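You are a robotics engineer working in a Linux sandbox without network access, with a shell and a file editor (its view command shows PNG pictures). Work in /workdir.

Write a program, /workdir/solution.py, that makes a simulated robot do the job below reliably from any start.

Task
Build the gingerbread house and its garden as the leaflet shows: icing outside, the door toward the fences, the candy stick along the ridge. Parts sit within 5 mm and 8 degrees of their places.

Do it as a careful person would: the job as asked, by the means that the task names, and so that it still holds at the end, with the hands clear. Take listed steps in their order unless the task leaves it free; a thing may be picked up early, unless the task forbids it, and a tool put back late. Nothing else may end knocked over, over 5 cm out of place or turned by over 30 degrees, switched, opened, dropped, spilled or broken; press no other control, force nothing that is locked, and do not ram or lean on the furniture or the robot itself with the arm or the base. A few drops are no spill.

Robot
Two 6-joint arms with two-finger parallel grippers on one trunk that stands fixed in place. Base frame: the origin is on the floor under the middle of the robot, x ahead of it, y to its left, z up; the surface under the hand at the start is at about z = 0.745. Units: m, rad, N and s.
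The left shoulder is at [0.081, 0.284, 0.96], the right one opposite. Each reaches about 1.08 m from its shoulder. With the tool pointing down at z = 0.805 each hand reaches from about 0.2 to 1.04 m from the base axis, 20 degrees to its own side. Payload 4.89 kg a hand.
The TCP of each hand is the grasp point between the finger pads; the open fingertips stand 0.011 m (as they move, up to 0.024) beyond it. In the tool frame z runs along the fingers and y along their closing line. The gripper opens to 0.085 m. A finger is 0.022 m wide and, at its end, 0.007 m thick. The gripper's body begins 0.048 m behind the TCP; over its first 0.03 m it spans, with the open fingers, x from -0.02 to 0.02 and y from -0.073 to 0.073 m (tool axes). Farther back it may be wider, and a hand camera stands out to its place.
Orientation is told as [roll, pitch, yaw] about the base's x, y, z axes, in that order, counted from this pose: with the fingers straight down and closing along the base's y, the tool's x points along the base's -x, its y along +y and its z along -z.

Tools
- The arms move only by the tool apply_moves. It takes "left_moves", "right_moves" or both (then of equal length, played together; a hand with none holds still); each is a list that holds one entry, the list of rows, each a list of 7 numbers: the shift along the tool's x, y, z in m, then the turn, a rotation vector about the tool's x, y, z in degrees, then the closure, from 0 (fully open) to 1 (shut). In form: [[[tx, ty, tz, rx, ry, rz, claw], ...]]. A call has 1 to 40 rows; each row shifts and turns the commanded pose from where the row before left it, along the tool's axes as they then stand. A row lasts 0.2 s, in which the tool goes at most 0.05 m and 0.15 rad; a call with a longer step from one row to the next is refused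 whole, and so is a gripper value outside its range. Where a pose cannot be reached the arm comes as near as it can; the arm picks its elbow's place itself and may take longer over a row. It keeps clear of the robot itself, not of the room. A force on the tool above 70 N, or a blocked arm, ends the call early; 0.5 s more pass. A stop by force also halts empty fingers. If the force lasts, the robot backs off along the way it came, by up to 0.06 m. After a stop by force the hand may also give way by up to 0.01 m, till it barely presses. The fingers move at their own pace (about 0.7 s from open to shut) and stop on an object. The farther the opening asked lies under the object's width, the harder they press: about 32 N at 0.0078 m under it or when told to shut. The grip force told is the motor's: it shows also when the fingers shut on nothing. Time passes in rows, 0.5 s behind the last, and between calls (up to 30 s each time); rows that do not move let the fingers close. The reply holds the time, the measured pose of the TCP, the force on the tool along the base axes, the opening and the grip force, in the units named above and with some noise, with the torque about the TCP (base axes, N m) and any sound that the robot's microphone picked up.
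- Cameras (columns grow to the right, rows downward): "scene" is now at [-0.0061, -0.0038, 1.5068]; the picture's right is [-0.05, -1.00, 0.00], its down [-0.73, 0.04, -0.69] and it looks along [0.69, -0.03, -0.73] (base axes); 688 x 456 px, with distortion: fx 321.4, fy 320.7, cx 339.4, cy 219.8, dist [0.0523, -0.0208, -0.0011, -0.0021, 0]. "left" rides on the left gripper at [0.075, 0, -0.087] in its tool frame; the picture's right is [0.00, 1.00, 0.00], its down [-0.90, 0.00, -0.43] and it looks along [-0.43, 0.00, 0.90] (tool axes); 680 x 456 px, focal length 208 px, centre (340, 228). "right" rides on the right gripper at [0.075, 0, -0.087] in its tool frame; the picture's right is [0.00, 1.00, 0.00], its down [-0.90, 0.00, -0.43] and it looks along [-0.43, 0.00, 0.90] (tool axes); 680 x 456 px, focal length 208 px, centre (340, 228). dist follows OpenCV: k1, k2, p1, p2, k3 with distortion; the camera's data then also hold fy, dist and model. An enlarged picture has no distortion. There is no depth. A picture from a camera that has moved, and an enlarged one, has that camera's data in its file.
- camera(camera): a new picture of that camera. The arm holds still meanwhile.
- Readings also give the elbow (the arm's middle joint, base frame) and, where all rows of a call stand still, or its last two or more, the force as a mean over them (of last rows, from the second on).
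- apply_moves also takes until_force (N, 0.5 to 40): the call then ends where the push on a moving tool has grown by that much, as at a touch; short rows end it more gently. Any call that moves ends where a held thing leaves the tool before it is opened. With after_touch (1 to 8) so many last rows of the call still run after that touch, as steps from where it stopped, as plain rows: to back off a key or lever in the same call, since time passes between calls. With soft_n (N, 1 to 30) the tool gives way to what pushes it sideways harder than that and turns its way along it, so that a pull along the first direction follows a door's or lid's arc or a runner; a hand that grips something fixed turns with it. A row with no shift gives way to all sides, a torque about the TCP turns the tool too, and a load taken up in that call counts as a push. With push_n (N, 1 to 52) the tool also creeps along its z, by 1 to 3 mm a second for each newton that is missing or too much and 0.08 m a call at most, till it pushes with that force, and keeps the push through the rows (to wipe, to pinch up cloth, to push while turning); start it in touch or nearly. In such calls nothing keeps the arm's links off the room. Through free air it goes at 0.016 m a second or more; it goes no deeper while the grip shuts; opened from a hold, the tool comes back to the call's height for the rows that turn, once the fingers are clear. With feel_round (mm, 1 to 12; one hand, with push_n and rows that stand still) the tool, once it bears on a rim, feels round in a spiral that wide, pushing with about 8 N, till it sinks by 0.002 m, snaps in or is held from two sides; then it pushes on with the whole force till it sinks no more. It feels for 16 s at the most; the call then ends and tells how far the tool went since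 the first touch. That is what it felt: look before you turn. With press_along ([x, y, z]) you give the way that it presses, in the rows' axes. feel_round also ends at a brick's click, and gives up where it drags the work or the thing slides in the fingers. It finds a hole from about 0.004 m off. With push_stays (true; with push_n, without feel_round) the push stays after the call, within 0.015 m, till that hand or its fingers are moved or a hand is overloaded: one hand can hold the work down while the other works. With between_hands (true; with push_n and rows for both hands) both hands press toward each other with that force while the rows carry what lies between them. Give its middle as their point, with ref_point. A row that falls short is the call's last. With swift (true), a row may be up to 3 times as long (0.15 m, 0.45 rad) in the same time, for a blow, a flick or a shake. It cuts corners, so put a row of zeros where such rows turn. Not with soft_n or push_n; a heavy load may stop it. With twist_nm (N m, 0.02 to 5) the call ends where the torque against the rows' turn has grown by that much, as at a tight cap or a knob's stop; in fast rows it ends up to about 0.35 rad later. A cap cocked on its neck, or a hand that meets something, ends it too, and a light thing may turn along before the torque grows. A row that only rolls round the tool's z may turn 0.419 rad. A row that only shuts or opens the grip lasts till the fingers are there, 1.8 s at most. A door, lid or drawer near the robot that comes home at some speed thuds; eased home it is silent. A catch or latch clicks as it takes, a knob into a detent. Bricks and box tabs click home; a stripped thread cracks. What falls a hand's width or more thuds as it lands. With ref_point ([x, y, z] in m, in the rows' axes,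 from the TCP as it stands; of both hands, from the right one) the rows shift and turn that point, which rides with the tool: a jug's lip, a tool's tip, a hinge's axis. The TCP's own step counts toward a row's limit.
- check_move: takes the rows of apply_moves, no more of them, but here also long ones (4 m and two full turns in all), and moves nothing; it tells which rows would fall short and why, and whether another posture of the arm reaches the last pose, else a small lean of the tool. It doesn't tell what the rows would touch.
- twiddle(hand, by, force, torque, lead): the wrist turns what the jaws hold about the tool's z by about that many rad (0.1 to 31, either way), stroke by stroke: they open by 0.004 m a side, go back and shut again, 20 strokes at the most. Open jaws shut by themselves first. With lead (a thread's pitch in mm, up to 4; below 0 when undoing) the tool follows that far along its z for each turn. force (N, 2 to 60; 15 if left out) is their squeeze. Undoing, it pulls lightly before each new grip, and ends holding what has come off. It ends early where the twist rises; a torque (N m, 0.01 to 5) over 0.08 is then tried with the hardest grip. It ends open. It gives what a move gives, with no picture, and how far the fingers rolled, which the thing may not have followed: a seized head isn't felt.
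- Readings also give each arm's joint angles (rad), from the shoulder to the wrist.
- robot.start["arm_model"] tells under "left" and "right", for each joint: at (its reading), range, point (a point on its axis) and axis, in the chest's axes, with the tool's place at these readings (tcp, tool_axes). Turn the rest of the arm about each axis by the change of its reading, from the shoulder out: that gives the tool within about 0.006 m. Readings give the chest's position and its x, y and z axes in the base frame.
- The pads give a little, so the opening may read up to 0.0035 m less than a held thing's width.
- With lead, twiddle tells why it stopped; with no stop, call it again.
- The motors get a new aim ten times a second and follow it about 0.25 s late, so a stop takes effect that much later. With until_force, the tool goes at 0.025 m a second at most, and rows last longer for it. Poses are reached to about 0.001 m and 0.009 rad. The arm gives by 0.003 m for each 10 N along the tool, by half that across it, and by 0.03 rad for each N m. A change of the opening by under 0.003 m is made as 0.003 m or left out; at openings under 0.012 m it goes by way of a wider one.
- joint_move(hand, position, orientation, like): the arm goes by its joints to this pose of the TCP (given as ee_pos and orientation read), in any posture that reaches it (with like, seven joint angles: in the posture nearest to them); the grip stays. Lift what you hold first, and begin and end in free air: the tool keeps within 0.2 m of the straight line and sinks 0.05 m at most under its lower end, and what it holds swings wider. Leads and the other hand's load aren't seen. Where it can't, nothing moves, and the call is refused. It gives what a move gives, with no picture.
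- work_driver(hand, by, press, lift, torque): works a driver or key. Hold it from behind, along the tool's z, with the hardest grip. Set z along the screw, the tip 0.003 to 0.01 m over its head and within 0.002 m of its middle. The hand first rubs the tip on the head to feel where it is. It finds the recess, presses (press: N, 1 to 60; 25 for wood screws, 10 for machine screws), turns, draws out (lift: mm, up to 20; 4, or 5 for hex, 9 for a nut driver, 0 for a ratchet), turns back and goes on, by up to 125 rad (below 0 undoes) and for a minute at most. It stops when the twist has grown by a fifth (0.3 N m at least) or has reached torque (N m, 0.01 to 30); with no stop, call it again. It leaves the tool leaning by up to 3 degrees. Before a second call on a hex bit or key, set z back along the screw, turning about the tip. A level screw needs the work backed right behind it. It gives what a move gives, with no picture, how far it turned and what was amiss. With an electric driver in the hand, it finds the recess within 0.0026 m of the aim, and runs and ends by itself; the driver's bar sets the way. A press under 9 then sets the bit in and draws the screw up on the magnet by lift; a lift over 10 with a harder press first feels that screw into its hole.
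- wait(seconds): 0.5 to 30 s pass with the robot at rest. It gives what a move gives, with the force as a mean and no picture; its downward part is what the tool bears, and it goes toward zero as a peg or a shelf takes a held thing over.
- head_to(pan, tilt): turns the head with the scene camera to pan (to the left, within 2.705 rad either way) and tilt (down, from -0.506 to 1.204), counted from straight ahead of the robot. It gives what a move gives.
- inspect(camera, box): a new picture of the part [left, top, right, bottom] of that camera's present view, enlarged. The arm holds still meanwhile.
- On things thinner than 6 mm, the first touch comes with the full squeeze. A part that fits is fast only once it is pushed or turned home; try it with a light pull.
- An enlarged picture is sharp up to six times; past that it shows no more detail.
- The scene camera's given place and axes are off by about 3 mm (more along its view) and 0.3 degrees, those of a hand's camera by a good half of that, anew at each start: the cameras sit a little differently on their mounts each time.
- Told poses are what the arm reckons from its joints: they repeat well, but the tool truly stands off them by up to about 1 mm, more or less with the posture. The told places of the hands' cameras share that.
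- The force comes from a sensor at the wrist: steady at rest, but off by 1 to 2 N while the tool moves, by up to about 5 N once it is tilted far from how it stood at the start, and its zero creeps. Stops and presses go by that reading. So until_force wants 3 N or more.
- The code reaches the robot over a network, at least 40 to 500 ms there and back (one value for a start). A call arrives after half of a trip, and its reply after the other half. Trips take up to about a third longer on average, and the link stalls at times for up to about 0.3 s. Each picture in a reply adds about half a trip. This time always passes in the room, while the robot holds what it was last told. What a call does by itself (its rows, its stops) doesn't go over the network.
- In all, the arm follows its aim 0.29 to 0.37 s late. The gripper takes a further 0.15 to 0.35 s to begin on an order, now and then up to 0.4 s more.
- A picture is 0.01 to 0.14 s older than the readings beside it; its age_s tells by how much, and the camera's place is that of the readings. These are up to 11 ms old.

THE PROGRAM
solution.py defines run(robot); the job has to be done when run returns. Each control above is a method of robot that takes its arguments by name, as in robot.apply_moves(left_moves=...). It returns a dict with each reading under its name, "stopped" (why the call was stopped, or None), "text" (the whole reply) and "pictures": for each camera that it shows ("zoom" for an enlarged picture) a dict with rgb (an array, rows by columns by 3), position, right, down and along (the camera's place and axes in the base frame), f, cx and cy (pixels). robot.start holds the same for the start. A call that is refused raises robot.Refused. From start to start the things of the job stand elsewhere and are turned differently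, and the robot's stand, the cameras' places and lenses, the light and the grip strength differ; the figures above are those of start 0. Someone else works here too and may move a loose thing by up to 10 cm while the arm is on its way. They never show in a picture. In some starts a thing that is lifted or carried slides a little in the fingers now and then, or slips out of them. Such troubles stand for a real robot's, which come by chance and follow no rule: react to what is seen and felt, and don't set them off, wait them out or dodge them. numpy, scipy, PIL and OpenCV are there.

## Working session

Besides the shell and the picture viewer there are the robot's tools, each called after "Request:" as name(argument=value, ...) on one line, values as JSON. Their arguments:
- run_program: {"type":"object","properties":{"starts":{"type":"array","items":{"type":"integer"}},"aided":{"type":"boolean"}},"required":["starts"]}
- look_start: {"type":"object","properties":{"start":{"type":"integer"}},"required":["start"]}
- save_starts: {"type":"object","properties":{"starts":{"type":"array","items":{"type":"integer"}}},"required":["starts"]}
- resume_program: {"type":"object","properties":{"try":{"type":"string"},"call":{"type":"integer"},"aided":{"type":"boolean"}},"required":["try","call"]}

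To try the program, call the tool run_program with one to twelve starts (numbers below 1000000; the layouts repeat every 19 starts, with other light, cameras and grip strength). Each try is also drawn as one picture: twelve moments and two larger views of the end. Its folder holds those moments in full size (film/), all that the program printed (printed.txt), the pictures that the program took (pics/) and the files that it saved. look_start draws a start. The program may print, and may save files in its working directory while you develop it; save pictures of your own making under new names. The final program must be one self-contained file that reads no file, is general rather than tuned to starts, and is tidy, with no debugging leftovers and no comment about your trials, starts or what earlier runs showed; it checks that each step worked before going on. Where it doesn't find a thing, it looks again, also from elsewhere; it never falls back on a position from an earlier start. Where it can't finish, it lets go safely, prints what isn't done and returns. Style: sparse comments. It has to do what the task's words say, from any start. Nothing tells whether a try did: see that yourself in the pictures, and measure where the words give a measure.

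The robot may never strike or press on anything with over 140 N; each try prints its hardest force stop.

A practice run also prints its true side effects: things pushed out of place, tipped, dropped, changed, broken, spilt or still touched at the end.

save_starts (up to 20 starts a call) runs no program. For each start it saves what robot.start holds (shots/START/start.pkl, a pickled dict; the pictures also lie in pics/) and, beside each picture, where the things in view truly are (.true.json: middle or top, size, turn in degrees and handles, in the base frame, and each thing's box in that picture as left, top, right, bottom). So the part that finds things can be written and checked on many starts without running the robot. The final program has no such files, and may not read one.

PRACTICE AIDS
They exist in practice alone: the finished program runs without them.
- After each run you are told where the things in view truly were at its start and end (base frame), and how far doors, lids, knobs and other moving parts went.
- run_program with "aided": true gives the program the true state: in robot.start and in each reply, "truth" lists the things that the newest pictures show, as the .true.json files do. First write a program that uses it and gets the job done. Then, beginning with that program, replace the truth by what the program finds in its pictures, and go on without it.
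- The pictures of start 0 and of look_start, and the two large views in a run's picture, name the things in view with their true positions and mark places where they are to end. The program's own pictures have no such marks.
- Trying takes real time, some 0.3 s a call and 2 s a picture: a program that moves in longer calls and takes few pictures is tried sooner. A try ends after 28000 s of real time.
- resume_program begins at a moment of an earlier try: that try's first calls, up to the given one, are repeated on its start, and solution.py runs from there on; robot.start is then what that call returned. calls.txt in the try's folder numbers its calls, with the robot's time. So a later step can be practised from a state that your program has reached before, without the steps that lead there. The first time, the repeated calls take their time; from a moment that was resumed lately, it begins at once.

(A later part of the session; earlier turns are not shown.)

```bash
cd /workdir; ls; ls dev dev/src runs; cat dev/src/a_math.py; cat dev/src/b_shapes.py
```

```text
dev
pics
runs
shots
solution.py
start0
v
dev:
ex3.py
ex_lib.py
exbase.py
geo.py
mont.py
src
t.py

dev/src:
a_math.py
b_shapes.py
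c_vision.py

runs:
002_start0
003_start0
004_start0
005_start0
006_start0
007_start0
008_start0
009_start1
009_start21
"""Builds the gingerbread house and its garden in the order of the leaflet."""
import cv2
import numpy as np
from scipy.ndimage import maximum_filter1d
from scipy.spatial import Delaunay, cKDTree
from scipy.spatial.transform import Rotation

MM = 1e-3
DEG = np.pi / 180
X, Y, Z = np.eye(3)
DOWN = np.diag([-1.0, 1.0, -1.0, 1.0])


# ---------------------------------------------------------------- poses

def frame(R=np.eye(3), p=(0, 0, 0)):
    T = np.eye(4)
    T[:3, :3], T[:3, 3] = R, p
    return T


def shift(x, y=None, z=None):
    return frame(p=x if y is None else (x, y, z))


def turn(axis, angle=1.0):
    return frame(Rotation.from_rotvec(np.asarray(axis, float) * angle).as_matrix())


def inv(T):
    return frame(T[:3, :3].T, -T[:3, :3].T @ T[:3, 3])


def carry(T, points):
    return points @ T[:3, :3].T + T[:3, 3]


def to_pose(twist):
    return shift(twist[:3]) @ turn(twist[3:])


def to_twist(T):
    return np.r_[T[:3, 3], Rotation.from_matrix(T[:3, :3]).as_rotvec()]


def gap(A, B):
    """Distance and angle between two poses."""
    d = to_twist(inv(A) @ B)
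    return np.linalg.norm(d[:3]), np.linalg.norm(d[3:])


def unit(v):
    return v / (np.linalg.norm(v, axis=-1, keepdims=True) + 1e-12)


def wrap(angle):
    return (angle + np.pi) % (2 * np.pi) - np.pi


def yaw_of(T):
    return np.arctan2(T[1, 0], T[0, 0])


def swing(a, b):
    """Rotation vector of the shortest turn from direction a to direction b."""
    axis = np.cross(a, b)
    return unit(axis) * np.arctan2(np.linalg.norm(axis), a @ b)


def line(A, B, step, angle_step=0.14):
    """Poses along the straight way from A (left out) to B."""
    d = to_twist(inv(A) @ B)
    n = int(np.ceil(max(np.linalg.norm(d[:3]) / step, np.linalg.norm(d[3:]) / angle_step, 1e-6)))
    return [A @ to_pose(d * k / n) for k in range(1, n + 1)]


# ---------------------------------------------------------------- the kit (sizes in mm)

def normal_of(face):
    return unit(np.cross(face - face[0], np.roll(face, -1, 0) - face[0]).sum(0))


def prism(outline, y0, y1):
    """Faces of an anticlockwise outline in x and z, drawn out along y."""
    front, back = (np.array([(x, y, z) for x, z in outline]) * MM for y in (y0, y1))
    rim = [np.array([front[i], front[i - 1], back[i - 1], back[i]]) for i in range(len(front))]
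    return [front, back[::-1]] + rim


def block(x0, x1, y0, y1, z0, z1):
    return prism([(x0, z0), (x1, z0), (x1, z1), (x0, z1)], y0, y1)


def lathe(profile, place=np.eye(4), n=20):
    """Faces of a profile of (radius, z), listed upward, turned about z."""
    a = np.arange(n) * 2 * np.pi / n
    rings = [carry(place, np.c_[r * np.cos(a), r * np.sin(a), np.full(n, z)] * MM) for r, z in profile]
    walls = [np.array([lo[i - 1], lo[i], hi[i], hi[i - 1]])
             for lo, hi in zip(rings, rings[1:]) for i in range(n)]
    return [rings[0][::-1], rings[-1]] + walls


def mirrored(half):
    return half + [(-x, z) for x, z in half[::-1] if x]


def triangles(face):
    if len(face) == 4:
        return face[[[0, 1, 2], [0, 2, 3]]]
    flat = np.delete(face, np.argmax(abs(normal_of(face))), 1).astype(np.float32) / MM
    keep = [t for t in Delaunay(flat).simplices
            if cv2.pointPolygonTest(flat, tuple(map(float, flat[t].mean(0))), False) > 0]
    return face[np.array(keep)]


def outline_marks(x0, x1, y0, y1, z, inward, tone):
    """Edges of a level rectangle whose inside (inward = 1) or outside (-1) has more of the tone."""
    c = np.array([(x0, y0, z), (x1, y0, z), (x1, y1, z), (x0, y1, z)]) * MM
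    return [(c[i - 1], c[i], Z, Z, inward * np.cross(Z, unit(c[i] - c[i - 1])), tone, (1, 0, 0))
            for i in range(4)]


class Shape:
    """Triangles that hide, edges that are fitted to pictures, and points to keep clear of."""

    def __init__(self, pieces, marks=(), fillet=0.0):
        edges, tris, facing = list(marks), [], []
        for faces, tone in pieces:
            seen = {}
            for face in faces:
                n = normal_of(face)
                for t in triangles(face):
                    tris.append(t)
                    facing.append(n)
                for a, b in zip(face, np.roll(face, -1, 0)):
                    key = frozenset((tuple(a.round(6)), tuple(b.round(6))))
                    if key in seen and tone is not None:
                        m = seen[key]
                        bend = np.cross(n, m) @ unit(b - a)
                        radius = fillet if bend > 0.3 else 0.0
                        edges.append((a, b, n, m, -(n + m), tone, (0, n @ m < 0.75, radius)))
                    seen[key] = n
        self.tris, self.facing = np.array(tris), np.array(facing)
        self.edges = np.array(edges, float).reshape(-1, 7, 3)
        self.corners = np.unique(self.tris.reshape(-1, 3).round(6), axis=0)
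        self.middle = (self.corners.min(0) + self.corners.max(0)) / 2
        self.radius = np.linalg.norm(self.corners - self.middle, axis=1).max()
        self._points = None

    @property
    def points(self):
        if self._points is None:
            found = [self.corners]
            for a, b, c in self.tris:
                n = int(max(np.linalg.norm([a - b, b - c, c - a], axis=1)) / (2 * MM)) + 1
                u, v = np.array([(i, j) for i in range(n + 1) for j in range(n + 1 - i)]).T / n
                found.append(a + u[:, None] * (b - a) + v[:, None] * (c - a))
            found = np.vstack(found)
            self._points = found[np.unique((found / (2.5 * MM)).round(), axis=0, return_index=True)[1]]
        return self._points


# Colour directions (r, g, b) in which each material stands out from what is around it.
BROWN, WHITE, TAN = (0.35, 0, -1), (0, 0, 1), (1, 0, 0)
RED, GREEN = (0.6, -1, 0), (-1, 1, -0.3)

THICK, SLOT_DEPTH, BOARD = 7 * MM, 10 * MM, 6 * MM
HEAD_AT, HEAD_RADIUS = 46 * MM, 10.5 * MM
HEAD = [(4.2, -11.5), (7.6, -10), (9.6, -7.8), (10.5, -5)]
HEAD = [(r, 46 + z) for r, z in [(1, -12)] + HEAD + [(r, -z) for r, z in HEAD[::-1]] + [(1, 12)]]
GUMDROP = [(8, 7), (7.7, 14), (7.1, 18.5), (6, 20.4), (4.5, 21)]
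MAN_HEAD = [(10.5 * np.cos(a), 56.5 + 10.5 * np.sin(a)) for a in np.arange(-54, 90, 18) * DEG]
OUTLINES = {
    "gable": [(45, 0), (45, 45.4), (51.7, 38.7), (64.5, 51.5), (59.5, 56.5), (53, 50), (0, 103)],
    "side": [(39, 0), (39, 55)],
    "tree": [(10, 0), (10, 17), (25, 17), (14, 37), (20, 37), (10, 55), (14, 55), (0, 78)],
    "man": [(14, 0), (14, 18), (9, 34), (21, 36), (23, 41), (21, 45), (5.5, 46)] + MAN_HEAD + [(0, 67)],
    "fence": [(30, 0), (30, 30), (22.5, 37), (15, 30), (7.5, 37), (0, 30)],
}
SHAPES = {kind: Shape([(prism(mirrored(half), -3.5, 3.5), BROWN)], fillet=0.7 * MM)
          for kind, half in OUTLINES.items()}
SHAPES["roof"] = Shape([(block(-36.5, 36.5, -65, 65, 0, 7), BROWN)]
                       + [(lathe(GUMDROP, shift(0, y * MM, 0), 14), tone)
                          for y, tone in ((-42, RED), (0, GREEN), (42, RED))], fillet=0.7 * MM)
SHAPES["candy"] = Shape([(lathe([(6, -55), (6, 55)], turn(X, np.pi / 2)), WHITE)])
SHAPES["lollipop"] = Shape([(lathe([(2.5, 0), (2.5, 35)]), WHITE), (lathe(HEAD), RED)])


def at(x, y, z=0, yaw=0):
    return shift(x * MM, y * MM, z * MM) @ turn(Z, yaw * DEG)


def roof_place(side):
    return at(0, 35, 103, 90 - 90 * side) @ turn(Y, 45 * DEG) @ at(38, 0)


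# The leaflet's steps: kind, marking, place on the base. Icing is on a part's -y face, and
# the base's -y side is the one with the fences. All boards have z = 0 at their slots' floor.
STEPS = [
    [("gable", "door", at(0, -12.5)), ("gable", "window", at(0, 82.5, 0, 180))],
    [("side", None, at(41.5, 35, 0, 90)), ("side", None, at(-41.5, 35, 0, -90))],
    [("roof", None, roof_place(1)), ("roof", None, roof_place(-1))],
    [("candy", None, at(0, 35, 111))],
    [("tree", None, at(96, 35)), ("tree", None, at(-96, 35))],
    [("man", None, at(42, -50)), ("lollipop", None, at(105, -50)), ("lollipop", None, at(-105, -50))],
    [("fence", None, at(62, -87)), ("fence", None, at(-62, -87))],
]
RACK_SLOTS = [("gable", at(-50, 100)), ("gable", at(-50, 35)), ("side", at(-50, -30)), ("side", at(-50, -95)),
              ("tree", at(85, 100)), ("tree", at(85, 35)), ("man", at(85, -30)),
              ("lollipop", at(40, -95)), ("lollipop", at(100, -95))]
TRAY_SLOTS = [("fence", at(-60, -90)), ("fence", at(45, -90)), ("candy", at(103, 45, 14))]


def slot_marks(slots, tone):
    marks = []
    for kind, place in slots:
        if kind in OUTLINES or kind == "lollipop":
            half = (OUTLINES[kind][0][0] + 0.7, 4) if kind in OUTLINES else (2.9, 2.9)
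            w, d = abs(place[:2, :2] @ half)
            x, y = place[:2, 3] / MM
            marks += outline_marks(x - w, x + w, y - d, y + d, 10, -1, tone)
    return marks


def tray_shape(rails, extras, slots):
    rims = [(-130, 130, -135, -131), (-130, 130, 131, 135), (-130, -126, -131, 131), (126, 130, -131, 131)]
    boxes = [(-130, 130, -135, 135, -6, 0)] + [(*r, 0, 3) for r in rims] + [(*r, 0, 10) for r in rails] + extras
    marks = outline_marks(-126, 126, -131, 131, 3, -1, TAN) + slot_marks(slots, TAN)
    for rail in rails:
        marks += outline_marks(*rail, 10, 1, TAN)
    return Shape([(block(*b), None) for b in boxes], marks)


SHAPES["base"] = Shape([(block(-127, 127, -102, 102, 0, 10), None), (block(-130, 130, -105, 105, -6, 0), None)],
                       outline_marks(-127, 127, -102, 102, 10, 1, WHITE)
                       + slot_marks([(kind, place) for step in STEPS for kind, _, place in step], WHITE))
SHAPES["rack"] = tray_shape([(-109.5, 118, y - 12, y + 12) for y in (-95, -30, 35, 100)], [], RACK_SLOTS)
SHAPES["tray"] = tray_shape([(-110, 95, -102, -78)],
                            [(x, x + 6, y - 5, y + 5, 0, 14) for x in (90.5, 109.5) for y in (4, 86)], TRAY_SLOTS)


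# ---------------------------------------------------------------- the gripper (tool axes)

LENS = frame(np.array([[0, -0.903, -0.43], [1, 0, 0], [0, -0.43, 0.903]]), (0.075, 0, -0.087))


def fingertip(width):
    """How far the fingertips stand beyond the TCP at an opening."""
    return np.sqrt(0.057 ** 2 - (width / 2 - 0.0058) ** 2) - 0.0327


def gripper_boxes(width):
    """Poses and half sizes of the boxes that make up the +y half of the gripper."""
    h, tip = width / 2 / MM, fingertip(width) / MM
    bars = [((h + 3.75, tip), (h + 3.75, tip - 38), 7.5, 11),
            ((h + 10, tip - 6.5), (h + 10, tip - 46), 6, 7.5),
            ((h + 5, tip - 48), (h + 29.5, tip - 49), 13, 13.5),
            ((h + 9, tip - 37), (13, -83), 13, 19.5),
            ((h + 24, tip - 48), (58 + 0.15 * h, -66 - 0.55 * h), 13, 13.5),
            ((25, -92), (62, -68 - 0.5 * h), 20, 12),
            ((15, -49), (15, -105), 50, 19),
            ((18, -102), (18, -200), 40, 38)]
    boxes = []
    for a, b, thickness, half_x in bars:
        a, b = np.array([0, *a]) * MM, np.array([0, *b]) * MM
        along = unit(b - a)
        boxes.append((frame(np.c_[X, np.cross(along, X), along], (a + b) / 2),
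                      np.array([half_x * MM, thickness / 2 * MM, np.linalg.norm(b - a) / 2])))
    boxes.append((LENS @ shift(0, 0, -0.014), np.array([0.016, 0.016, 0.0135])))
    boxes.append((shift(0.055, 0, -0.116), np.array([0.025, 0.008, 0.011])))
    return boxes


def gripper_shape(width):
    pieces = []
    for place, half in gripper_boxes(width)[:-2]:
        x, y, z = half / MM
        for side in (np.eye(4), turn(Z, np.pi)):
            pieces.append(([carry(side @ place, f) for f in block(-x, x, -y, y, -z, z)], None))
    return Shape(pieces)
```

```bash
cd /workdir; cat dev/src/c_vision.py; cat dev/t.py; cat dev/exbase.py; cat dev/mont.py
```

```text
# ---------------------------------------------------------------- fitting shapes to pictures

def slack(mm, deg):
    """Expected error of a pose: along and about its three axes."""
    return np.r_[np.broadcast_to(mm, 3) * MM, np.broadcast_to(deg, 3) * DEG]


class View:
    def __init__(self, picture, error=slack(0, 0), correction=np.eye(4)):
        axes = np.array([picture["right"], picture["down"], picture["along"]]).T
        self.told = frame(Rotation.from_matrix(axes).as_matrix(), picture["position"])
        self.pose, self.error = self.told @ correction, error
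        self.f, self.centre = picture["f"], np.array([picture["cx"], picture["cy"]]) - 0.5
        self.rgb = cv2.GaussianBlur(np.asarray(picture["rgb"], np.float32), (0, 0), 0.8)
        self.size = np.array(self.rgb.shape[1::-1])

    def project(self, points):
        q = carry(inv(self.pose), points)
        return self.centre + self.f * q[..., :2] / np.maximum(q[..., 2:], 1e-3)

    def rays(self, uv):
        uv = np.asarray(uv, float)
        return unit(np.append((uv - self.centre) / self.f, np.ones_like(uv[..., :1]), -1)) @ self.pose[:3, :3].T

    def at_height(self, uv, z):
        d, eye = self.rays(uv), self.pose[:3, 3]
        return eye + d * (z - eye[2]) / np.minimum(d[..., 2:], -1e-3)

    def shows(self, uv, margin=2):
        return ((uv > margin) & (uv < self.size - 1 - margin)).all(-1)

    def colours(self, uv):
        grid = np.asarray(uv, np.float32).reshape(len(uv), -1, 2)
        found = cv2.remap(self.rgb, grid, None, cv2.INTER_LINEAR, borderMode=cv2.BORDER_REPLICATE)
        return found.reshape(*uv.shape[:-1], 3)


class Body:
    """A shape at a pose, with the error that the pose may have in the axes of the pivot."""

    def __init__(self, shape, pose, error=slack(0, 0), pivot=None):
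        self.shape, self.pose, self.error = shape, pose, error
        self.pivot = pose if pivot is None else pivot
        self.score, self.count, self.spread = 0.0, 0, error


def hidden(eye, points, bodies):
    out = np.zeros(len(points), bool)
    rays = points - eye
    ranges = np.linalg.norm(rays, axis=1)
    for body in bodies:
        middle = carry(body.pose, body.shape.middle) - eye
        near = np.flatnonzero(~out & (np.linalg.norm(np.cross(rays, middle), axis=1) < body.shape.radius * ranges))
        if len(near):
            tris = carry(body.pose, body.shape.tris) - eye
            tris = tris[np.einsum("ij,ij->i", body.shape.facing @ body.pose[:3, :3].T, tris[:, 0]) < -1e-5]
            tris = tris[abs(np.linalg.det(tris)) > 1e-14]
            w = np.einsum("nk,tkj->jnt", rays[near], np.linalg.inv(tris), optimize=True)
            out[near] = ((w.min(0) >= 0) & (w.sum(0) > 1 + 0.8 * MM / ranges[near, None])).any(1)
    return out


def edge_samples(view, body, blockers, spacing):
    """Points on the body's edges that the view shows, their normals in the picture, and tones."""
    eye = carry(inv(body.pose), view.pose[:3, 3])
    a, b, n1, n2, inward, tone, flags = body.shape.edges.transpose(1, 0, 2)
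    sight = unit(eye - (a + b) / 2)
    f1, f2 = (n1 * sight).sum(1), (n2 * sight).sum(1)
    outline = f1 * f2 < 0
    crease = (np.minimum(f1, f2) > 0.12) & (flags[:, :2].any(1))
    ends = np.stack([carry(body.pose, a), carry(body.pose, b)])
    length = np.linalg.norm(np.diff(view.project(ends), axis=0)[0], axis=1)
    ahead = (carry(inv(view.pose), ends)[..., 2] > 0.02).all(0)
    count = np.where((outline | crease) & ahead & (length > 2.5), np.clip(length / spacing, 1, 80).round(), 0)
    e = np.repeat(np.arange(len(a)), count.astype(int))
    t = (np.arange(len(e)) - np.searchsorted(e, e) + 0.5) / count[e]
    local = a[e] + t[:, None] * (b - a)[e]
    points = carry(body.pose, local)
    keep = view.shows(view.project(points), 3)
    keep[keep] = ~hidden(view.pose[:3, 3], points[keep], blockers)
    e, local = e[keep], local[keep]

    # A rounded edge shows where the line of sight grazes it, or at the middle of its rounding.
    out = unit(n1 + n2)[e]
    graze = unit(np.cross((b - a)[e], eye - local))
    graze *= np.sign((graze * out).sum(1))[:, None]
    depth = 1 / np.maximum((out * n1[e]).sum(1), 0.5)
    local = local + flags[e, 2:] * (np.where(outline[e, None], graze, out) - out * depth[:, None])

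    uv = view.project(carry(body.pose, local))
    along = unit(view.project(carry(body.pose, local + 1e-4 * unit(b - a)[e])) - uv)
    normal = np.c_[-along[:, 1], along[:, 0]]
    side = view.project(carry(body.pose, local + 1e-4 * unit(inward[e]))) - uv
    normal *= np.where((normal * side).sum(1) < 0, -1, 1)[:, None]
    return carry(body.pose, local), uv, normal, tone[e] * (outline[e] | (flags[e, 0] > 0))[:, None]


def edge_strength(view, uv, normal, tone, reach):
    """How strongly the picture changes across each sample's edge, from -reach to reach pixels."""
    steps = np.arange(-reach - 1, reach + 2)[None, :, None]
    along = np.c_[normal[:, 1], -normal[:, 0]][:, None]
    lanes = [view.colours(uv[:, None] + steps * normal[:, None] + k * along) for k in (-1.5, 0, 1.5)]
    profile = sum(lanes) / 3
    change = (profile[:, 2:] - profile[:, :-2]) / 2
    strength = np.linalg.norm(change, axis=2)
    strength -= 0.7 * np.linalg.norm(lanes[2] - lanes[0], axis=2)[:, 1:-1] / 3
    agree = (unit(change) * unit(tone)[:, None]).sum(2)
    strength *= np.where(tone.any(1)[:, None], np.clip(0.4 + 3 * agree, 0, 1), 1)
    return np.maximum(strength, 0)


def edge_peaks(strength):
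    """Offsets and weights (0 to 1) of the local maxima; the weight is 0 where there is none."""
    lo, mid, hi = strength[:, :-2], strength[:, 1:-1], strength[:, 2:]
    curve = np.minimum(lo - 2 * mid + hi, -1e-6)
    offset = np.arange(mid.shape[1]) - mid.shape[1] // 2 + np.clip((lo - hi) / (2 * curve), -0.5, 0.5)
    return offset, ((mid >= lo) & (mid > hi)) * np.clip((mid - 1.5) / (mid + 6), 0, 1)


def pixel_rates(view, points, normal, pivot):
    """Pixels along the normals per unit twist of the points about the pivot."""
    q = carry(inv(view.pose), points)
    g = np.c_[normal, -(normal * q[:, :2]).sum(1) / q[:, 2]] * (view.f / q[:, 2:])
    g = g @ view.pose[:3, :3].T @ pivot[:3, :3]
    return np.c_[g, np.cross(carry(inv(pivot), points), g)]


def moved(pose, pivot, twist):
    return pivot @ to_pose(twist) @ inv(pivot) @ pose


def search(views, body, blockers):
    """The twist within the body's error at which its edges meet the pictures' edges best."""
    tables = []
    for view in views:
        points, uv, normal, tone = edge_samples(view, body, [body, *blockers], 7)
        if len(uv) > 5:
            pick = np.linspace(0, len(uv) - 1, min(len(uv), 350)).astype(int)
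            rates = pixel_rates(view, points[pick], normal[pick], body.pivot) * body.error
            span = np.percentile(np.linalg.norm(rates, axis=1), 80)
            reach = int(np.clip(2.5 * span, 4, 90))
            weights = edge_peaks(edge_strength(view, uv[pick], normal[pick], tone[pick], reach + 1))[1]
            tables.append((rates, np.pad(weights, ((0, 0), (1, 1))), span))
    if not tables:
        return np.zeros(6)
    rng = np.random.default_rng(0)
    tries = rng.normal(size=(4000, 6))
    for scale in (0.3, 0.2, 0.12, 0.07, 0.04):
        score, total = 0, 0
        for rates, weights, span in tables:
            width = max(1, int(round(span * scale)))
            table = sum(maximum_filter1d(weights, 2 * w + 1, axis=1) for w in (width, width // 2))
            table[:, [0, -1]] = table.mean()
            index = np.clip((tries @ rates.T).round().astype(int) + table.shape[1] // 2, 0, table.shape[1] - 1)
            score = score + table[np.arange(len(table)), index].sum(1)
            total += len(table)
        best = tries[np.argsort(0.004 * (tries ** 2).sum(1) - score / total)[:60]]
        tries = np.vstack([best, np.repeat(best, 25, 0) + scale * rng.normal(size=(1500, 6))])
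    return best[0] * body.error


def refine(views, bodies, blockers=(), widths=(2.5, 1.6, 1.0, 0.8), first=None):
    """Moves the bodies and the views, each within its error, till the edges agree."""
    things = [*bodies, *views]
    starts = [thing.pose for thing in things]
    pivots = [body.pivot for body in bodies] + starts[len(bodies):]
    error = np.concatenate([thing.error for thing in things]) + 1e-9
    x = np.zeros(len(error))
    if first is not None:
        x[:len(first)] = first
    info = np.diag(error ** -2)

    def place():
        for k, thing in enumerate(things):
            thing.pose = moved(starts[k], pivots[k], x[6 * k:6 * k + 6])

    for width in widths:
        place()
        rows = []
        for v, view in enumerate(views, len(bodies)):
            for k, body in enumerate(bodies):
                points, uv, normal, tone = edge_samples(view, body, [*bodies, *blockers], 5)
                if len(uv):
                    rates = np.zeros((len(uv), len(x)))
                    rates[:, 6 * k:6 * k + 6] = pixel_rates(view, points, normal, pivots[k])
                    rates[:, 6 * v:6 * v + 6] = -pixel_rates(view, points, normal, pivots[v])
                    grain = np.hypot(0.8, 0.2 * MM * view.f / np.linalg.norm(points - view.pose[:3, 3], axis=1))
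                    peaks = edge_peaks(edge_strength(view, uv, normal, tone, int(5 * width) + 2))
                    rows.append((rates, *peaks, grain, np.full(len(uv), k)))
        if not rows:
            break
        rates, offset, weight, grain, owner = (np.concatenate(column) for column in zip(*rows))
        step = np.zeros(len(x))
        for _ in range(8):
            miss = (offset - (rates @ step)[:, None]) / grain[:, None]
            match = weight * np.exp(-0.5 * (miss / width) ** 2)
            pick = np.arange(len(match)), match.argmax(1)
            w = match[pick] / (2 * grain) ** 2
            info = rates.T @ (rates * w[:, None]) + np.diag(error ** -2)
            pull = rates.T @ (w * offset[pick]) - x / error ** 2
            step = error * np.linalg.solve(info * np.outer(error, error), pull * error)
        x += step
        agree = (weight > 0.12) & (abs(miss) < 1.3)
        for k, body in enumerate(bodies):
            body.count = int((owner == k).sum())
            body.score = agree[owner == k].any(1).sum() / max(body.count, 8)
    place()
    spread = error * np.sqrt(np.diag(np.linalg.inv(info * np.outer(error, error))))
    for k, body in enumerate(bodies):
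        body.spread = spread[6 * k:6 * k + 6]


def locate(views, body, blockers=()):
    """Fits one body, leaving the views where they are."""
    kept = [(view, view.pose) for view in views]
    refine(views, [body], blockers, first=search(views, body, blockers))
    for view, pose in kept:
        view.pose = pose
    return body
import pickle,glob,time,sys,os
for f in sorted(glob.glob('/workdir/dev/src/*.py')): exec(compile(open(f).read(),f,'exec'))
np.set_printoptions(precision=2,suppress=True,linewidth=170)
def load(run):
    L=pickle.load(open(f'/workdir/runs/{run}/x_log.pkl','rb')); o={}
    for tag,cam,pic,rd in L:
        pic['rgb']=cv2.imread(f'/workdir/runs/{run}/x_{tag}.png')[:,:,::-1]; pic['rd']=rd; pic['cam']=cam; o[tag]=pic
    return o
def tool(pic,h=None):
    h=h or pic['cam'];rd=pic['rd']
    return frame(Rotation.from_euler('xyz',rd[h+'_orientation']).as_matrix(),rd[h+'_ee_pos'])@DOWN
def draw(view,bodies,blockers=(),z=1):
    im=cv2.resize(view.rgb[:,:,::-1].clip(0,255).astype(np.uint8),None,fx=z,fy=z,interpolation=cv2.INTER_CUBIC)
    for b in bodies:
        if not len(b.shape.edges): continue
        _,uv,n,t=edge_samples(view,b,[*bodies,*blockers],5)
        if not len(uv): continue
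        off,w=edge_peaks(edge_strength(view,uv,n,t,4))
        ok=((w>0.12)&(abs(off)<1.5)).any(1)
        for p,o in zip(uv,ok):
            c=((p+0.5)*z-0.5).round().astype(int)
            cv2.circle(im,(int(c[0]),int(c[1])),1,(0,255,0) if o else (255,0,255),-1)
    return im
def fmt(T): 
    d=to_twist(T); return np.r_[d[:3]/MM,d[3:]/DEG]
def sheet(ims,c,name='a',s=1):
    ims=[cv2.resize(i,None,fx=s,fy=s,interpolation=cv2.INTER_AREA) for i in ims]
    H=max(i.shape[0] for i in ims);W=max(i.shape[1] for i in ims)
    o=np.zeros((H*((len(ims)+c-1)//c),W*c,3),np.uint8)
    for k,i in enumerate(ims): o[k//c*H:k//c*H+i.shape[0],k%c*W:k%c*W+i.shape[1]]=i
    cv2.imwrite(f'/workdir/v/{name}.png',o)
import pickle
class Arm:
    def __init__(s,robot,name):
        s.r=robot;s.n=name;s.last=robot.start;s.cmd=s.pose;s.claw=0.
    @property
    def pose(s):
        return frame(Rotation.from_euler('xyz',s.last[s.n+'_orientation']).as_matrix(),s.last[s.n+'_ee_pos'])@DOWN
    def path(s,poses,**kw):
        for i in range(0,len(poses),40):
            rows=[]
            for T in poses[i:i+40]:
                d=to_twist(inv(s.cmd)@T); s.cmd=T
                rows.append([*map(float,d[:3]),*map(float,d[3:]/DEG),s.claw])
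            s.last=s.r.apply_moves(**{s.n+'_moves':[rows]},**kw)
        e=s.pose[:3,3]-s.cmd[:3,3]
        print(s.n,np.round(s.pose[:3,3],4),'err',np.round(e/MM,1),s.last['stopped'],s.last[s.n+'_ft_force'],s.last[s.n+'_torque'],s.last[s.n+'_grip_width'],s.last[s.n+'_grip_force'],s.last['t'],[ (k,v) for k,v in s.last.items() if not k.startswith(('left_','right_','left j','right j','chest','head')) and k not in('t','text','stopped','pictures','truth')],file=open('log.txt','a'))
        if s.last['stopped']:
            s.cmd=s.cmd.copy(); s.cmd[2,3]=s.pose[2,3]
        if any('out of reach' in k for k in s.last): raise SystemExit
    def go(s,T,step=0.04,**kw): s.path(line(s.cmd,T,step),**kw)
    def grip(s,w):
        s.claw=float(np.clip(1-w/0.085,0,1)); s.path([s.cmd])
LOG=[]
def shot(robot,arm,tag,cam,box=None):
    r=robot.camera(camera=cam) if box is None else robot.inspect(camera=cam,box=[int(b) for b in box])
    pic=dict(r['pictures']['zoom' if box is not None else cam])
    cv2.imwrite(f'x_{tag}.png',pic.pop('rgb')[:,:,::-1])
    LOG.append((tag,cam,pic,{k:v for k,v in arm.last.items() if k not in('pictures','text')}))
    pickle.dump(LOG,open('x_log.pkl','wb'))
    return pic
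import cv2,sys,numpy as np
# usage: mont.py cols scale files...
c=int(sys.argv[1]);s=float(sys.argv[2]);ims=[]
for f in sys.argv[3:]:
    im=cv2.imread(f); im=cv2.resize(im,None,fx=s,fy=s,interpolation=cv2.INTER_AREA if s<1 else cv2.INTER_CUBIC)
    cv2.putText(im,f.split('/')[-1][:-4],(3,14),0,0.5,(0,255,255),1); ims.append(im)
H=max(i.shape[0] for i in ims);W=max(i.shape[1] for i in ims)
o=np.zeros((H*((len(ims)+c-1)//c),W*c,3),np.uint8)
for k,i in enumerate(ims): o[k//c*H:k//c*H+i.shape[0],k%c*W:k%c*W+i.shape[1]]=i
cv2.imwrite('/workdir/v/a.png',o)
```

```bash
cd /workdir; cat dev/ex3.py; cat dev/ex_lib.py; cat dev/geo.py; ls start0/pics; cat shots/0/pics/000_scene.true.json | head -c 5000; ls runs/007_start0 runs/003_start0
```

```text
import pickle
class Arm:
    def __init__(s,robot,name):
        s.r=robot;s.n=name;s.last=robot.start;s.cmd=s.pose;s.claw=0.
    @property
    def pose(s):
        return frame(Rotation.from_euler('xyz',s.last[s.n+'_orientation']).as_matrix(),s.last[s.n+'_ee_pos'])@DOWN
    def path(s,poses,**kw):
        for i in range(0,len(poses),40):
            rows=[]
            for T in poses[i:i+40]:
                d=to_twist(inv(s.cmd)@T); s.cmd=T
                rows.append([*map(float,d[:3]),*map(float,d[3:]/DEG),s.claw])
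            s.last=s.r.apply_moves(**{s.n+'_moves':[rows]},**kw)
        e=s.pose[:3,3]-s.cmd[:3,3]
        print(s.n,np.round(s.pose[:3,3],4),'err',np.round(e/MM,1),s.last['stopped'],s.last[s.n+'_ft_force'],s.last[s.n+'_torque'],s.last[s.n+'_grip_width'],s.last[s.n+'_grip_force'],s.last['t'],[ (k,v) for k,v in s.last.items() if not k.startswith(('left_','right_','left j','right j','chest','head')) and k not in('t','text','stopped','pictures','truth')],file=open('log.txt','a'))
        if s.last['stopped']:
            s.cmd=s.cmd.copy(); s.cmd[2,3]=s.pose[2,3]
        if any('out of reach' in k for k in s.last): raise SystemExit
    def go(s,T,step=0.04,**kw): s.path(line(s.cmd,T,step),**kw)
    def grip(s,w):
        s.claw=float(np.clip(1-w/0.085,0,1)); s.path([s.cmd])
LOG=[]
def shot(robot,arm,tag,cam,box=None):
    r=robot.camera(camera=cam) if box is None else robot.inspect(camera=cam,box=[int(b) for b in box])
    pic=dict(r['pictures']['zoom' if box is not None else cam])
    cv2.imwrite(f'x_{tag}.png',pic.pop('rgb')[:,:,::-1])
    LOG.append((tag,cam,pic,{k:v for k,v in arm.last.items() if k not in('pictures','text')}))
    pickle.dump(LOG,open('x_log.pkl','wb'))
    return pic
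def run(robot):
    L,R=Arm(robot,'left'),Arm(robot,'right')
    robot.head_to(pan=0,tilt=0.65)
    cam=shot(robot,L,'s','scene'); C=np.array(cam['position']); al=np.array(cam['along'])
    R.go(shift(0.5,-0.5,1.05)@DOWN)
    def job(A,tag,xy,yaw,tip,w0,drop,showyaw=None,flat=False):
        T=shift(xy[0],xy[1],tip+0.024)@turn(Z,yaw*DEG)@DOWN
        H=T.copy();H[2,3]=0.98
        A.claw=1-w0/0.085
        A.go(H);A.go(T,0.02);shot(robot,A,tag+'_pre',A.n,[227,170,453,322]);A.grip(0);A.path([A.cmd]*2)
        shot(robot,A,tag+'_grip',A.n,[227,170,453,322])
        A.go(shift(0,0,0.02)@T,0.005);A.go(H)
        shot(robot,A,tag+'_own',A.n,[227,170,453,322])
        P=C+al*0.57
        S=shift(P)@turn(Y,0.40)@turn(Z,(yaw if showyaw is None else showyaw)*DEG)@DOWN@shift(0,0,-drop)
        M=shift(0.52,0.0,1.05)@turn(Z,yaw*DEG)@DOWN
        A.go(M);A.go(S)
        shot(robot,A,tag,'scene',[339-62,220-41,339+62,220+41])
        A.go(M);A.go(H);A.go(shift(0,0,0.02)@T);A.go(shift(0,0,-0.003)@T,0.003,until_force=4)
        A.grip(w0);A.go(H)
    job(L,'gable',(0.745,0.311),-94.4+180,0.854-0.028,0.025,0.04,90)
    job(L,'side',(0.615,0.321),-94.4+180,0.806-0.015,0.025,0.03,90)
    job(L,'tree',(0.734,0.176),-94.4,0.829-0.024,0.025,0.03,-90)
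    job(L,'man',(0.669,0.181),-94.4,0.818-0.015,0.025,0.03,-90)
    #job(L,'lolli',(0.7065,0.2385),159+90-180,0.757,0.028,0.02,0)
    for k,(x,y,a) in enumerate([(0.58,0.155,0),(0.58,0.155,90)]):
        L.go(shift(x,y,0.88)@turn(Z,a*DEG)@DOWN@shift(-0.045,0,0));shot(robot,L,f'lolli{k}','left',[340-70,170-47,340+70,170+47])
    L.go(shift(0.5,0.3,1.0)@DOWN)
    L.go(shift(0.5,0.5,1.05)@DOWN)
    job(R,'fence',(0.574,-0.288),-90,0.788-0.012,0.025,0.03,-90)
    job(R,'roof',(0.709,-0.271),0,0.7595,0.03,0.02,0)
    job(R,'candy',(0.707,-0.452),0,0.761,0.025,0.02,90)
import numpy as np, cv2, pickle, time
from scipy.spatial.transform import Rotation as Rot
R0=np.diag([-1.,1,-1])
def rv(v): return Rot.from_rotvec(np.asarray(v,float)).as_matrix()
def Rz(a): return rv([0,0,a])
def Ry(a): return rv([0,a,0])
def Rx(a): return rv([a,0,0])
D=np.pi/180
class X:
    def __init__(s,robot):
        s.r=robot; s.last=robot.start; s.claw={'left':0.,'right':0.}; s.log=[]
    def pose(s,h):
        o=s.last[h+'_orientation']
        return np.array(s.last[h+'_ee_pos']), Rot.from_euler('xyz',o).as_matrix()@R0
    def go(s,h,p,R,claw=None,step=0.04,hold=0,**kw):
        p0,Ra=s.pose(h); p=np.array(p,float)
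        if claw is not None: s.claw[h]=claw
        w=Rot.from_matrix(Ra.T@R).as_rotvec()
        n=max(1,int(np.ceil(max(np.linalg.norm(p-p0)/step,np.linalg.norm(w)/0.14))))
        rows=[]
        for i in range(n):
            Ri=Ra@rv(w*i/n)
            rows.append(list(Ri.T@(p-p0)/n)+list(w/n/D)+[s.claw[h]])
        rows+= [[0]*6+[s.claw[h]]]*hold
        rows=[[float(x) for x in r] for r in rows]
        for i in range(0,len(rows),40):
            s.last=s.r.apply_moves(**{h+'_moves':[rows[i:i+40]]},**kw)
        q,Q=s.pose(h)
        print(h,'go err mm',np.round((q-p)*1e3,1),'deg',np.round(Rot.from_matrix(R.T@Q).as_rotvec()/D,2),s.last['stopped'],'t',s.last['t'],'F',s.last[h+'_ft_force'],'w',s.last[h+'_grip_width'],s.last[h+'_joint angles'],list(s.last.get('pictures',{})))
        return s.last
    def shot(s,tag,cam,box=None):
        r=s.r.camera(camera=cam) if box is None else s.r.inspect(camera=cam,box=[int(b) for b in box])
        pic=dict(r['pictures']['zoom' if box is not None else cam])
        if 'left_ee_pos' in r: s.last=r
        cv2.imwrite(f'x_{tag}.png',pic.pop('rgb')[:,:,::-1])
        s.log.append((tag,cam,pic,{k:v for k,v in s.last.items() if k not in('pictures','text')}))
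        pickle.dump(s.log,open('x_log.pkl','wb'))
        return r
    def lookat(s,h,target,dist,Rt,**kw):
        """camera's optical line `v` (tool axes) passes through target"""
        v=np.array(kw.get('v',[0,0,1.])); v=v/np.linalg.norm(v)
        C=np.array(target)-Rt@v*dist
        s.go(h,C-Rt@np.array([0.075,0,-0.087]),Rt,hold=2)
    def box(s,z,v=(0,0,1.)):
        a=np.array([-0.43,0,0.903]);d=np.array([-0.903,0,-0.43]);v=np.array(v)
        u=340+208*v[1]/(a@v); w=228+208*(d@v)/(a@v)
        return [u-340/z,w-228/z,u+340/z,w+228/z]
import numpy as np, cv2, pickle
from scipy.spatial.transform import Rotation as Rot
D=np.pi/180
def rv(v): return Rot.from_rotvec(np.asarray(v,float)).as_matrix()
def Rz(a): return rv([0,0,a])
def load(run):
    L=pickle.load(open(f'/workdir/runs/{run}/x_log.pkl','rb')); o={}
    for tag,cam,pic,rd in L:
        pic['bgr']=cv2.imread(f'/workdir/runs/{run}/x_{tag}.png'); pic['rd']=rd; pic['cam']=cam
        A=np.array([pic['right'],pic['down'],pic['along']]); u,_,v=np.linalg.svd(A); pic['A']=u@v; pic['C']=np.array(pic['position'])
        o[tag]=pic
    return o
def proj(p,P):
    q=(P-p['C'])@p['A'].T
    return np.stack([p['cx']+p['f']*q[...,0]/q[...,2],p['cy']+p['f']*q[...,1]/q[...,2]],-1)
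def ray(p,uv):
    uv=np.asarray(uv,float)
    return np.stack([(uv[...,0]-p['cx'])/p['f'],(uv[...,1]-p['cy'])/p['f'],np.ones(uv.shape[:-1])],-1)@p['A']
def rect(p,o,ex,ey,xr,yr,res,off=0.0):
    xs=np.arange(xr[0],xr[1]+1e-9,res); ys=np.arange(yr[1],yr[0]-1e-9,-res)
    P=np.array(o)+xs[None,:,None]*np.array(ex)+ys[:,None,None]*np.array(ey)
    uv=(proj(p,P)-off).astype(np.float32)
    return cv2.remap(p['bgr'],uv[...,0],uv[...,1],cv2.INTER_CUBIC),xs,ys
def grid(im,xs,ys,step=0.01):
    im=im.copy();res=xs[1]-xs[0]
    for x in np.arange(np.ceil(xs[0]/step)*step,xs[-1],step):
        c=int(round((x-xs[0])/res)); im[::3,c]=(0,255,255); cv2.putText(im,'%d'%round(x*1e3),(c+1,10),0,0.35,(255,255,0),1)
    for y in np.arange(np.ceil(ys[-1]/step)*step,ys[0],step):
        r=int(round((ys[0]-y)/res)); im[min(r,len(im)-1),::3]=(0,255,255); cv2.putText(im,'%d'%round(y*1e3),(1,r-1),0,0.35,(255,255,0),1)
    return im
000_left.json
000_left.png
000_right.json
000_right.png
000_scene.json
000_scene.png
{"time_s": 0.0, "things": [{"name": "slotted house base", "centre": [0.751, -0.052, 0.753], "size": [0.26, 0.21, 0.016], "yaw": -98.0, "tilt": 0, "foot_top_z": [0.745, 0.761], "box": [297, 186, 380, 237]}, {"name": "door gable", "centre": [0.745, 0.311, 0.802], "size": [0.129, 0.007, 0.103], "yaw": -94.0, "tilt": 0, "foot_top_z": [0.751, 0.854], "box": [205, 191, 246, 214]}, {"name": "window gable", "centre": [0.81, 0.306, 0.802], "size": [0.129, 0.007, 0.103], "yaw": -94.0, "tilt": 0, "foot_top_z": [0.751, 0.854], "box": [211, 177, 251, 200]}, {"name": "gingerbread side", "centre": [0.68, 0.316, 0.778], "size": [0.078, 0.007, 0.055], "yaw": -94.0, "tilt": 0, "foot_top_z": [0.751, 0.806], "box": [206, 216, 237, 229]}, {"name": "gingerbread side", "centre": [0.615, 0.321, 0.778], "size":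 [0.078, 0.007, 0.055], "yaw": -94.0, "tilt": 0, "foot_top_z": [0.751, 0.806], "box": [199, 233, 231, 245]}, {"name": "gingerbread tree", "centre": [0.799, 0.171, 0.79], "size": [0.05, 0.007, 0.078], "yaw": -94.0, "tilt": 0, "foot_top_z": [0.751, 0.829], "box": [266, 184, 282, 201]}, {"name": "gingerbread tree", "centre": [0.734, 0.176, 0.79], "size": [0.05, 0.007, 0.078], "yaw": -94.0, "tilt": 0, "foot_top_z": [0.751, 0.829], "box": [263, 198, 278, 215]}, {"name": "red lollipop", "centre": [0.702, 0.221, 0.762], "size": [0.021, 0.021, 0.058], "yaw": 159.0, "tilt": 93, "foot_top_z": [0.749, 0.775], "box": [247, 216, 258, 224]}, {"name": "red lollipop", "centre": [0.58, 0.143, 0.762], "size": [0.021, 0.021, 0.058], "yaw": -174.0, "tilt": 93, "foot_top_z": [0.749, 0.775], "box": [268, 248, 287, 255]}, {"name": "gingerbread man", "centre": [0.669, 0.181, 0.784], "size": [0.046, 0.007, 0.067], "yaw": -94.0, "tilt": 0, "foot_top_z": [0.751, 0.818], "box": [258, 215, 273, 230]}, {"name": "gingerbread fence", "centre": [0.574, -0.288, 0.769], "size": [0.06, 0.007, 0.037], "yaw": -90.0, "tilt": 0, "foot_top_z": [0.751, 0.788], "box": [413, 240, 436, 249]}, {"name": "gingerbread fence", "centre": [0.573, -0.393, 0.769], "size": [0.06, 0.007, 0.037], "yaw": -90.0, "tilt": 0, "foot_top_z": [0.751, 0.788], "box": [449, 239, 472, 247]}, {"name": "gingerbread roof", "centre": [0.709, -0.271, 0.761], "size": [0.073, 0.13, 0.021], "yaw": -90.0, "tilt": 0, "foot_top_z": [0.751, 0.772], "box": [394, 201, 424, 232]}, {"name": "gingerbread roof", "centre": [0.708, -0.376, 0.761], "size": [0.073, 0.13, 0.021], "yaw": -90.0, "tilt": 0, "foot_top_z": [0.751, 0.772], "box": [425, 200, 458, 230]}, {"name": "candy stick", "centre": [0.707, -0.452, 0.765], "size": [0.012, 0.11, 0.012], "yaw": -90.0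, "tilt": 0, "foot_top_z": [0.759, 0.771], "box": [458, 199, 472, 226]}, {"name": "roof board", "centre": [0.663, -0.349, 0.755], "size": [0.26, 0.27, 0.02], "yaw": -90.0, "tilt": 0, "foot_top_z": [0.745, 0.765], "box": [389, 195, 493, 264]}]}runs/003_start0:
calls.txt
film
film.png
pics
printed.txt
solution.py
x_baseC0.png
x_baseC1.png
x_baseC2.png
x_baseC3.png
x_baseC4.png
x_baseR0.png
x_baseR1.png
x_baseR2.png
x_baseR3.png
x_baseR4.png
x_log.pkl
x_rackB.png
x_rackF0.png
x_rackF1.png
x_rackF2.png
x_rackF3.png
x_rackF4.png
x_rackT0.png
x_rackT1.png
x_roofT0.png
x_roofT1.png
x_roofT2.png

runs/007_start0:
calls.txt
film
film.png
log.txt
pics
printed.txt
solution.py
x_candy.png
x_candy_grip.png
x_candy_own.png
x_candy_pre.png
x_fence.png
x_fence_grip.png
x_fence_own.png
x_fence_pre.png
x_gable.png
x_gable_grip.png
x_gable_own.png
x_gable_pre.png
x_log.pkl
x_lolli0.png
x_lolli1.png
x_man.png
x_man_grip.png
x_man_own.png
x_man_pre.png
x_roof.png
x_roof_grip.png
x_roof_own.png
x_roof_pre.png
x_s.png
x_side.png
x_side_grip.png
x_side_own.png
x_side_pre.png
x_tree.png
x_tree_grip.png
x_tree_own.png
x_tree_pre.png
```

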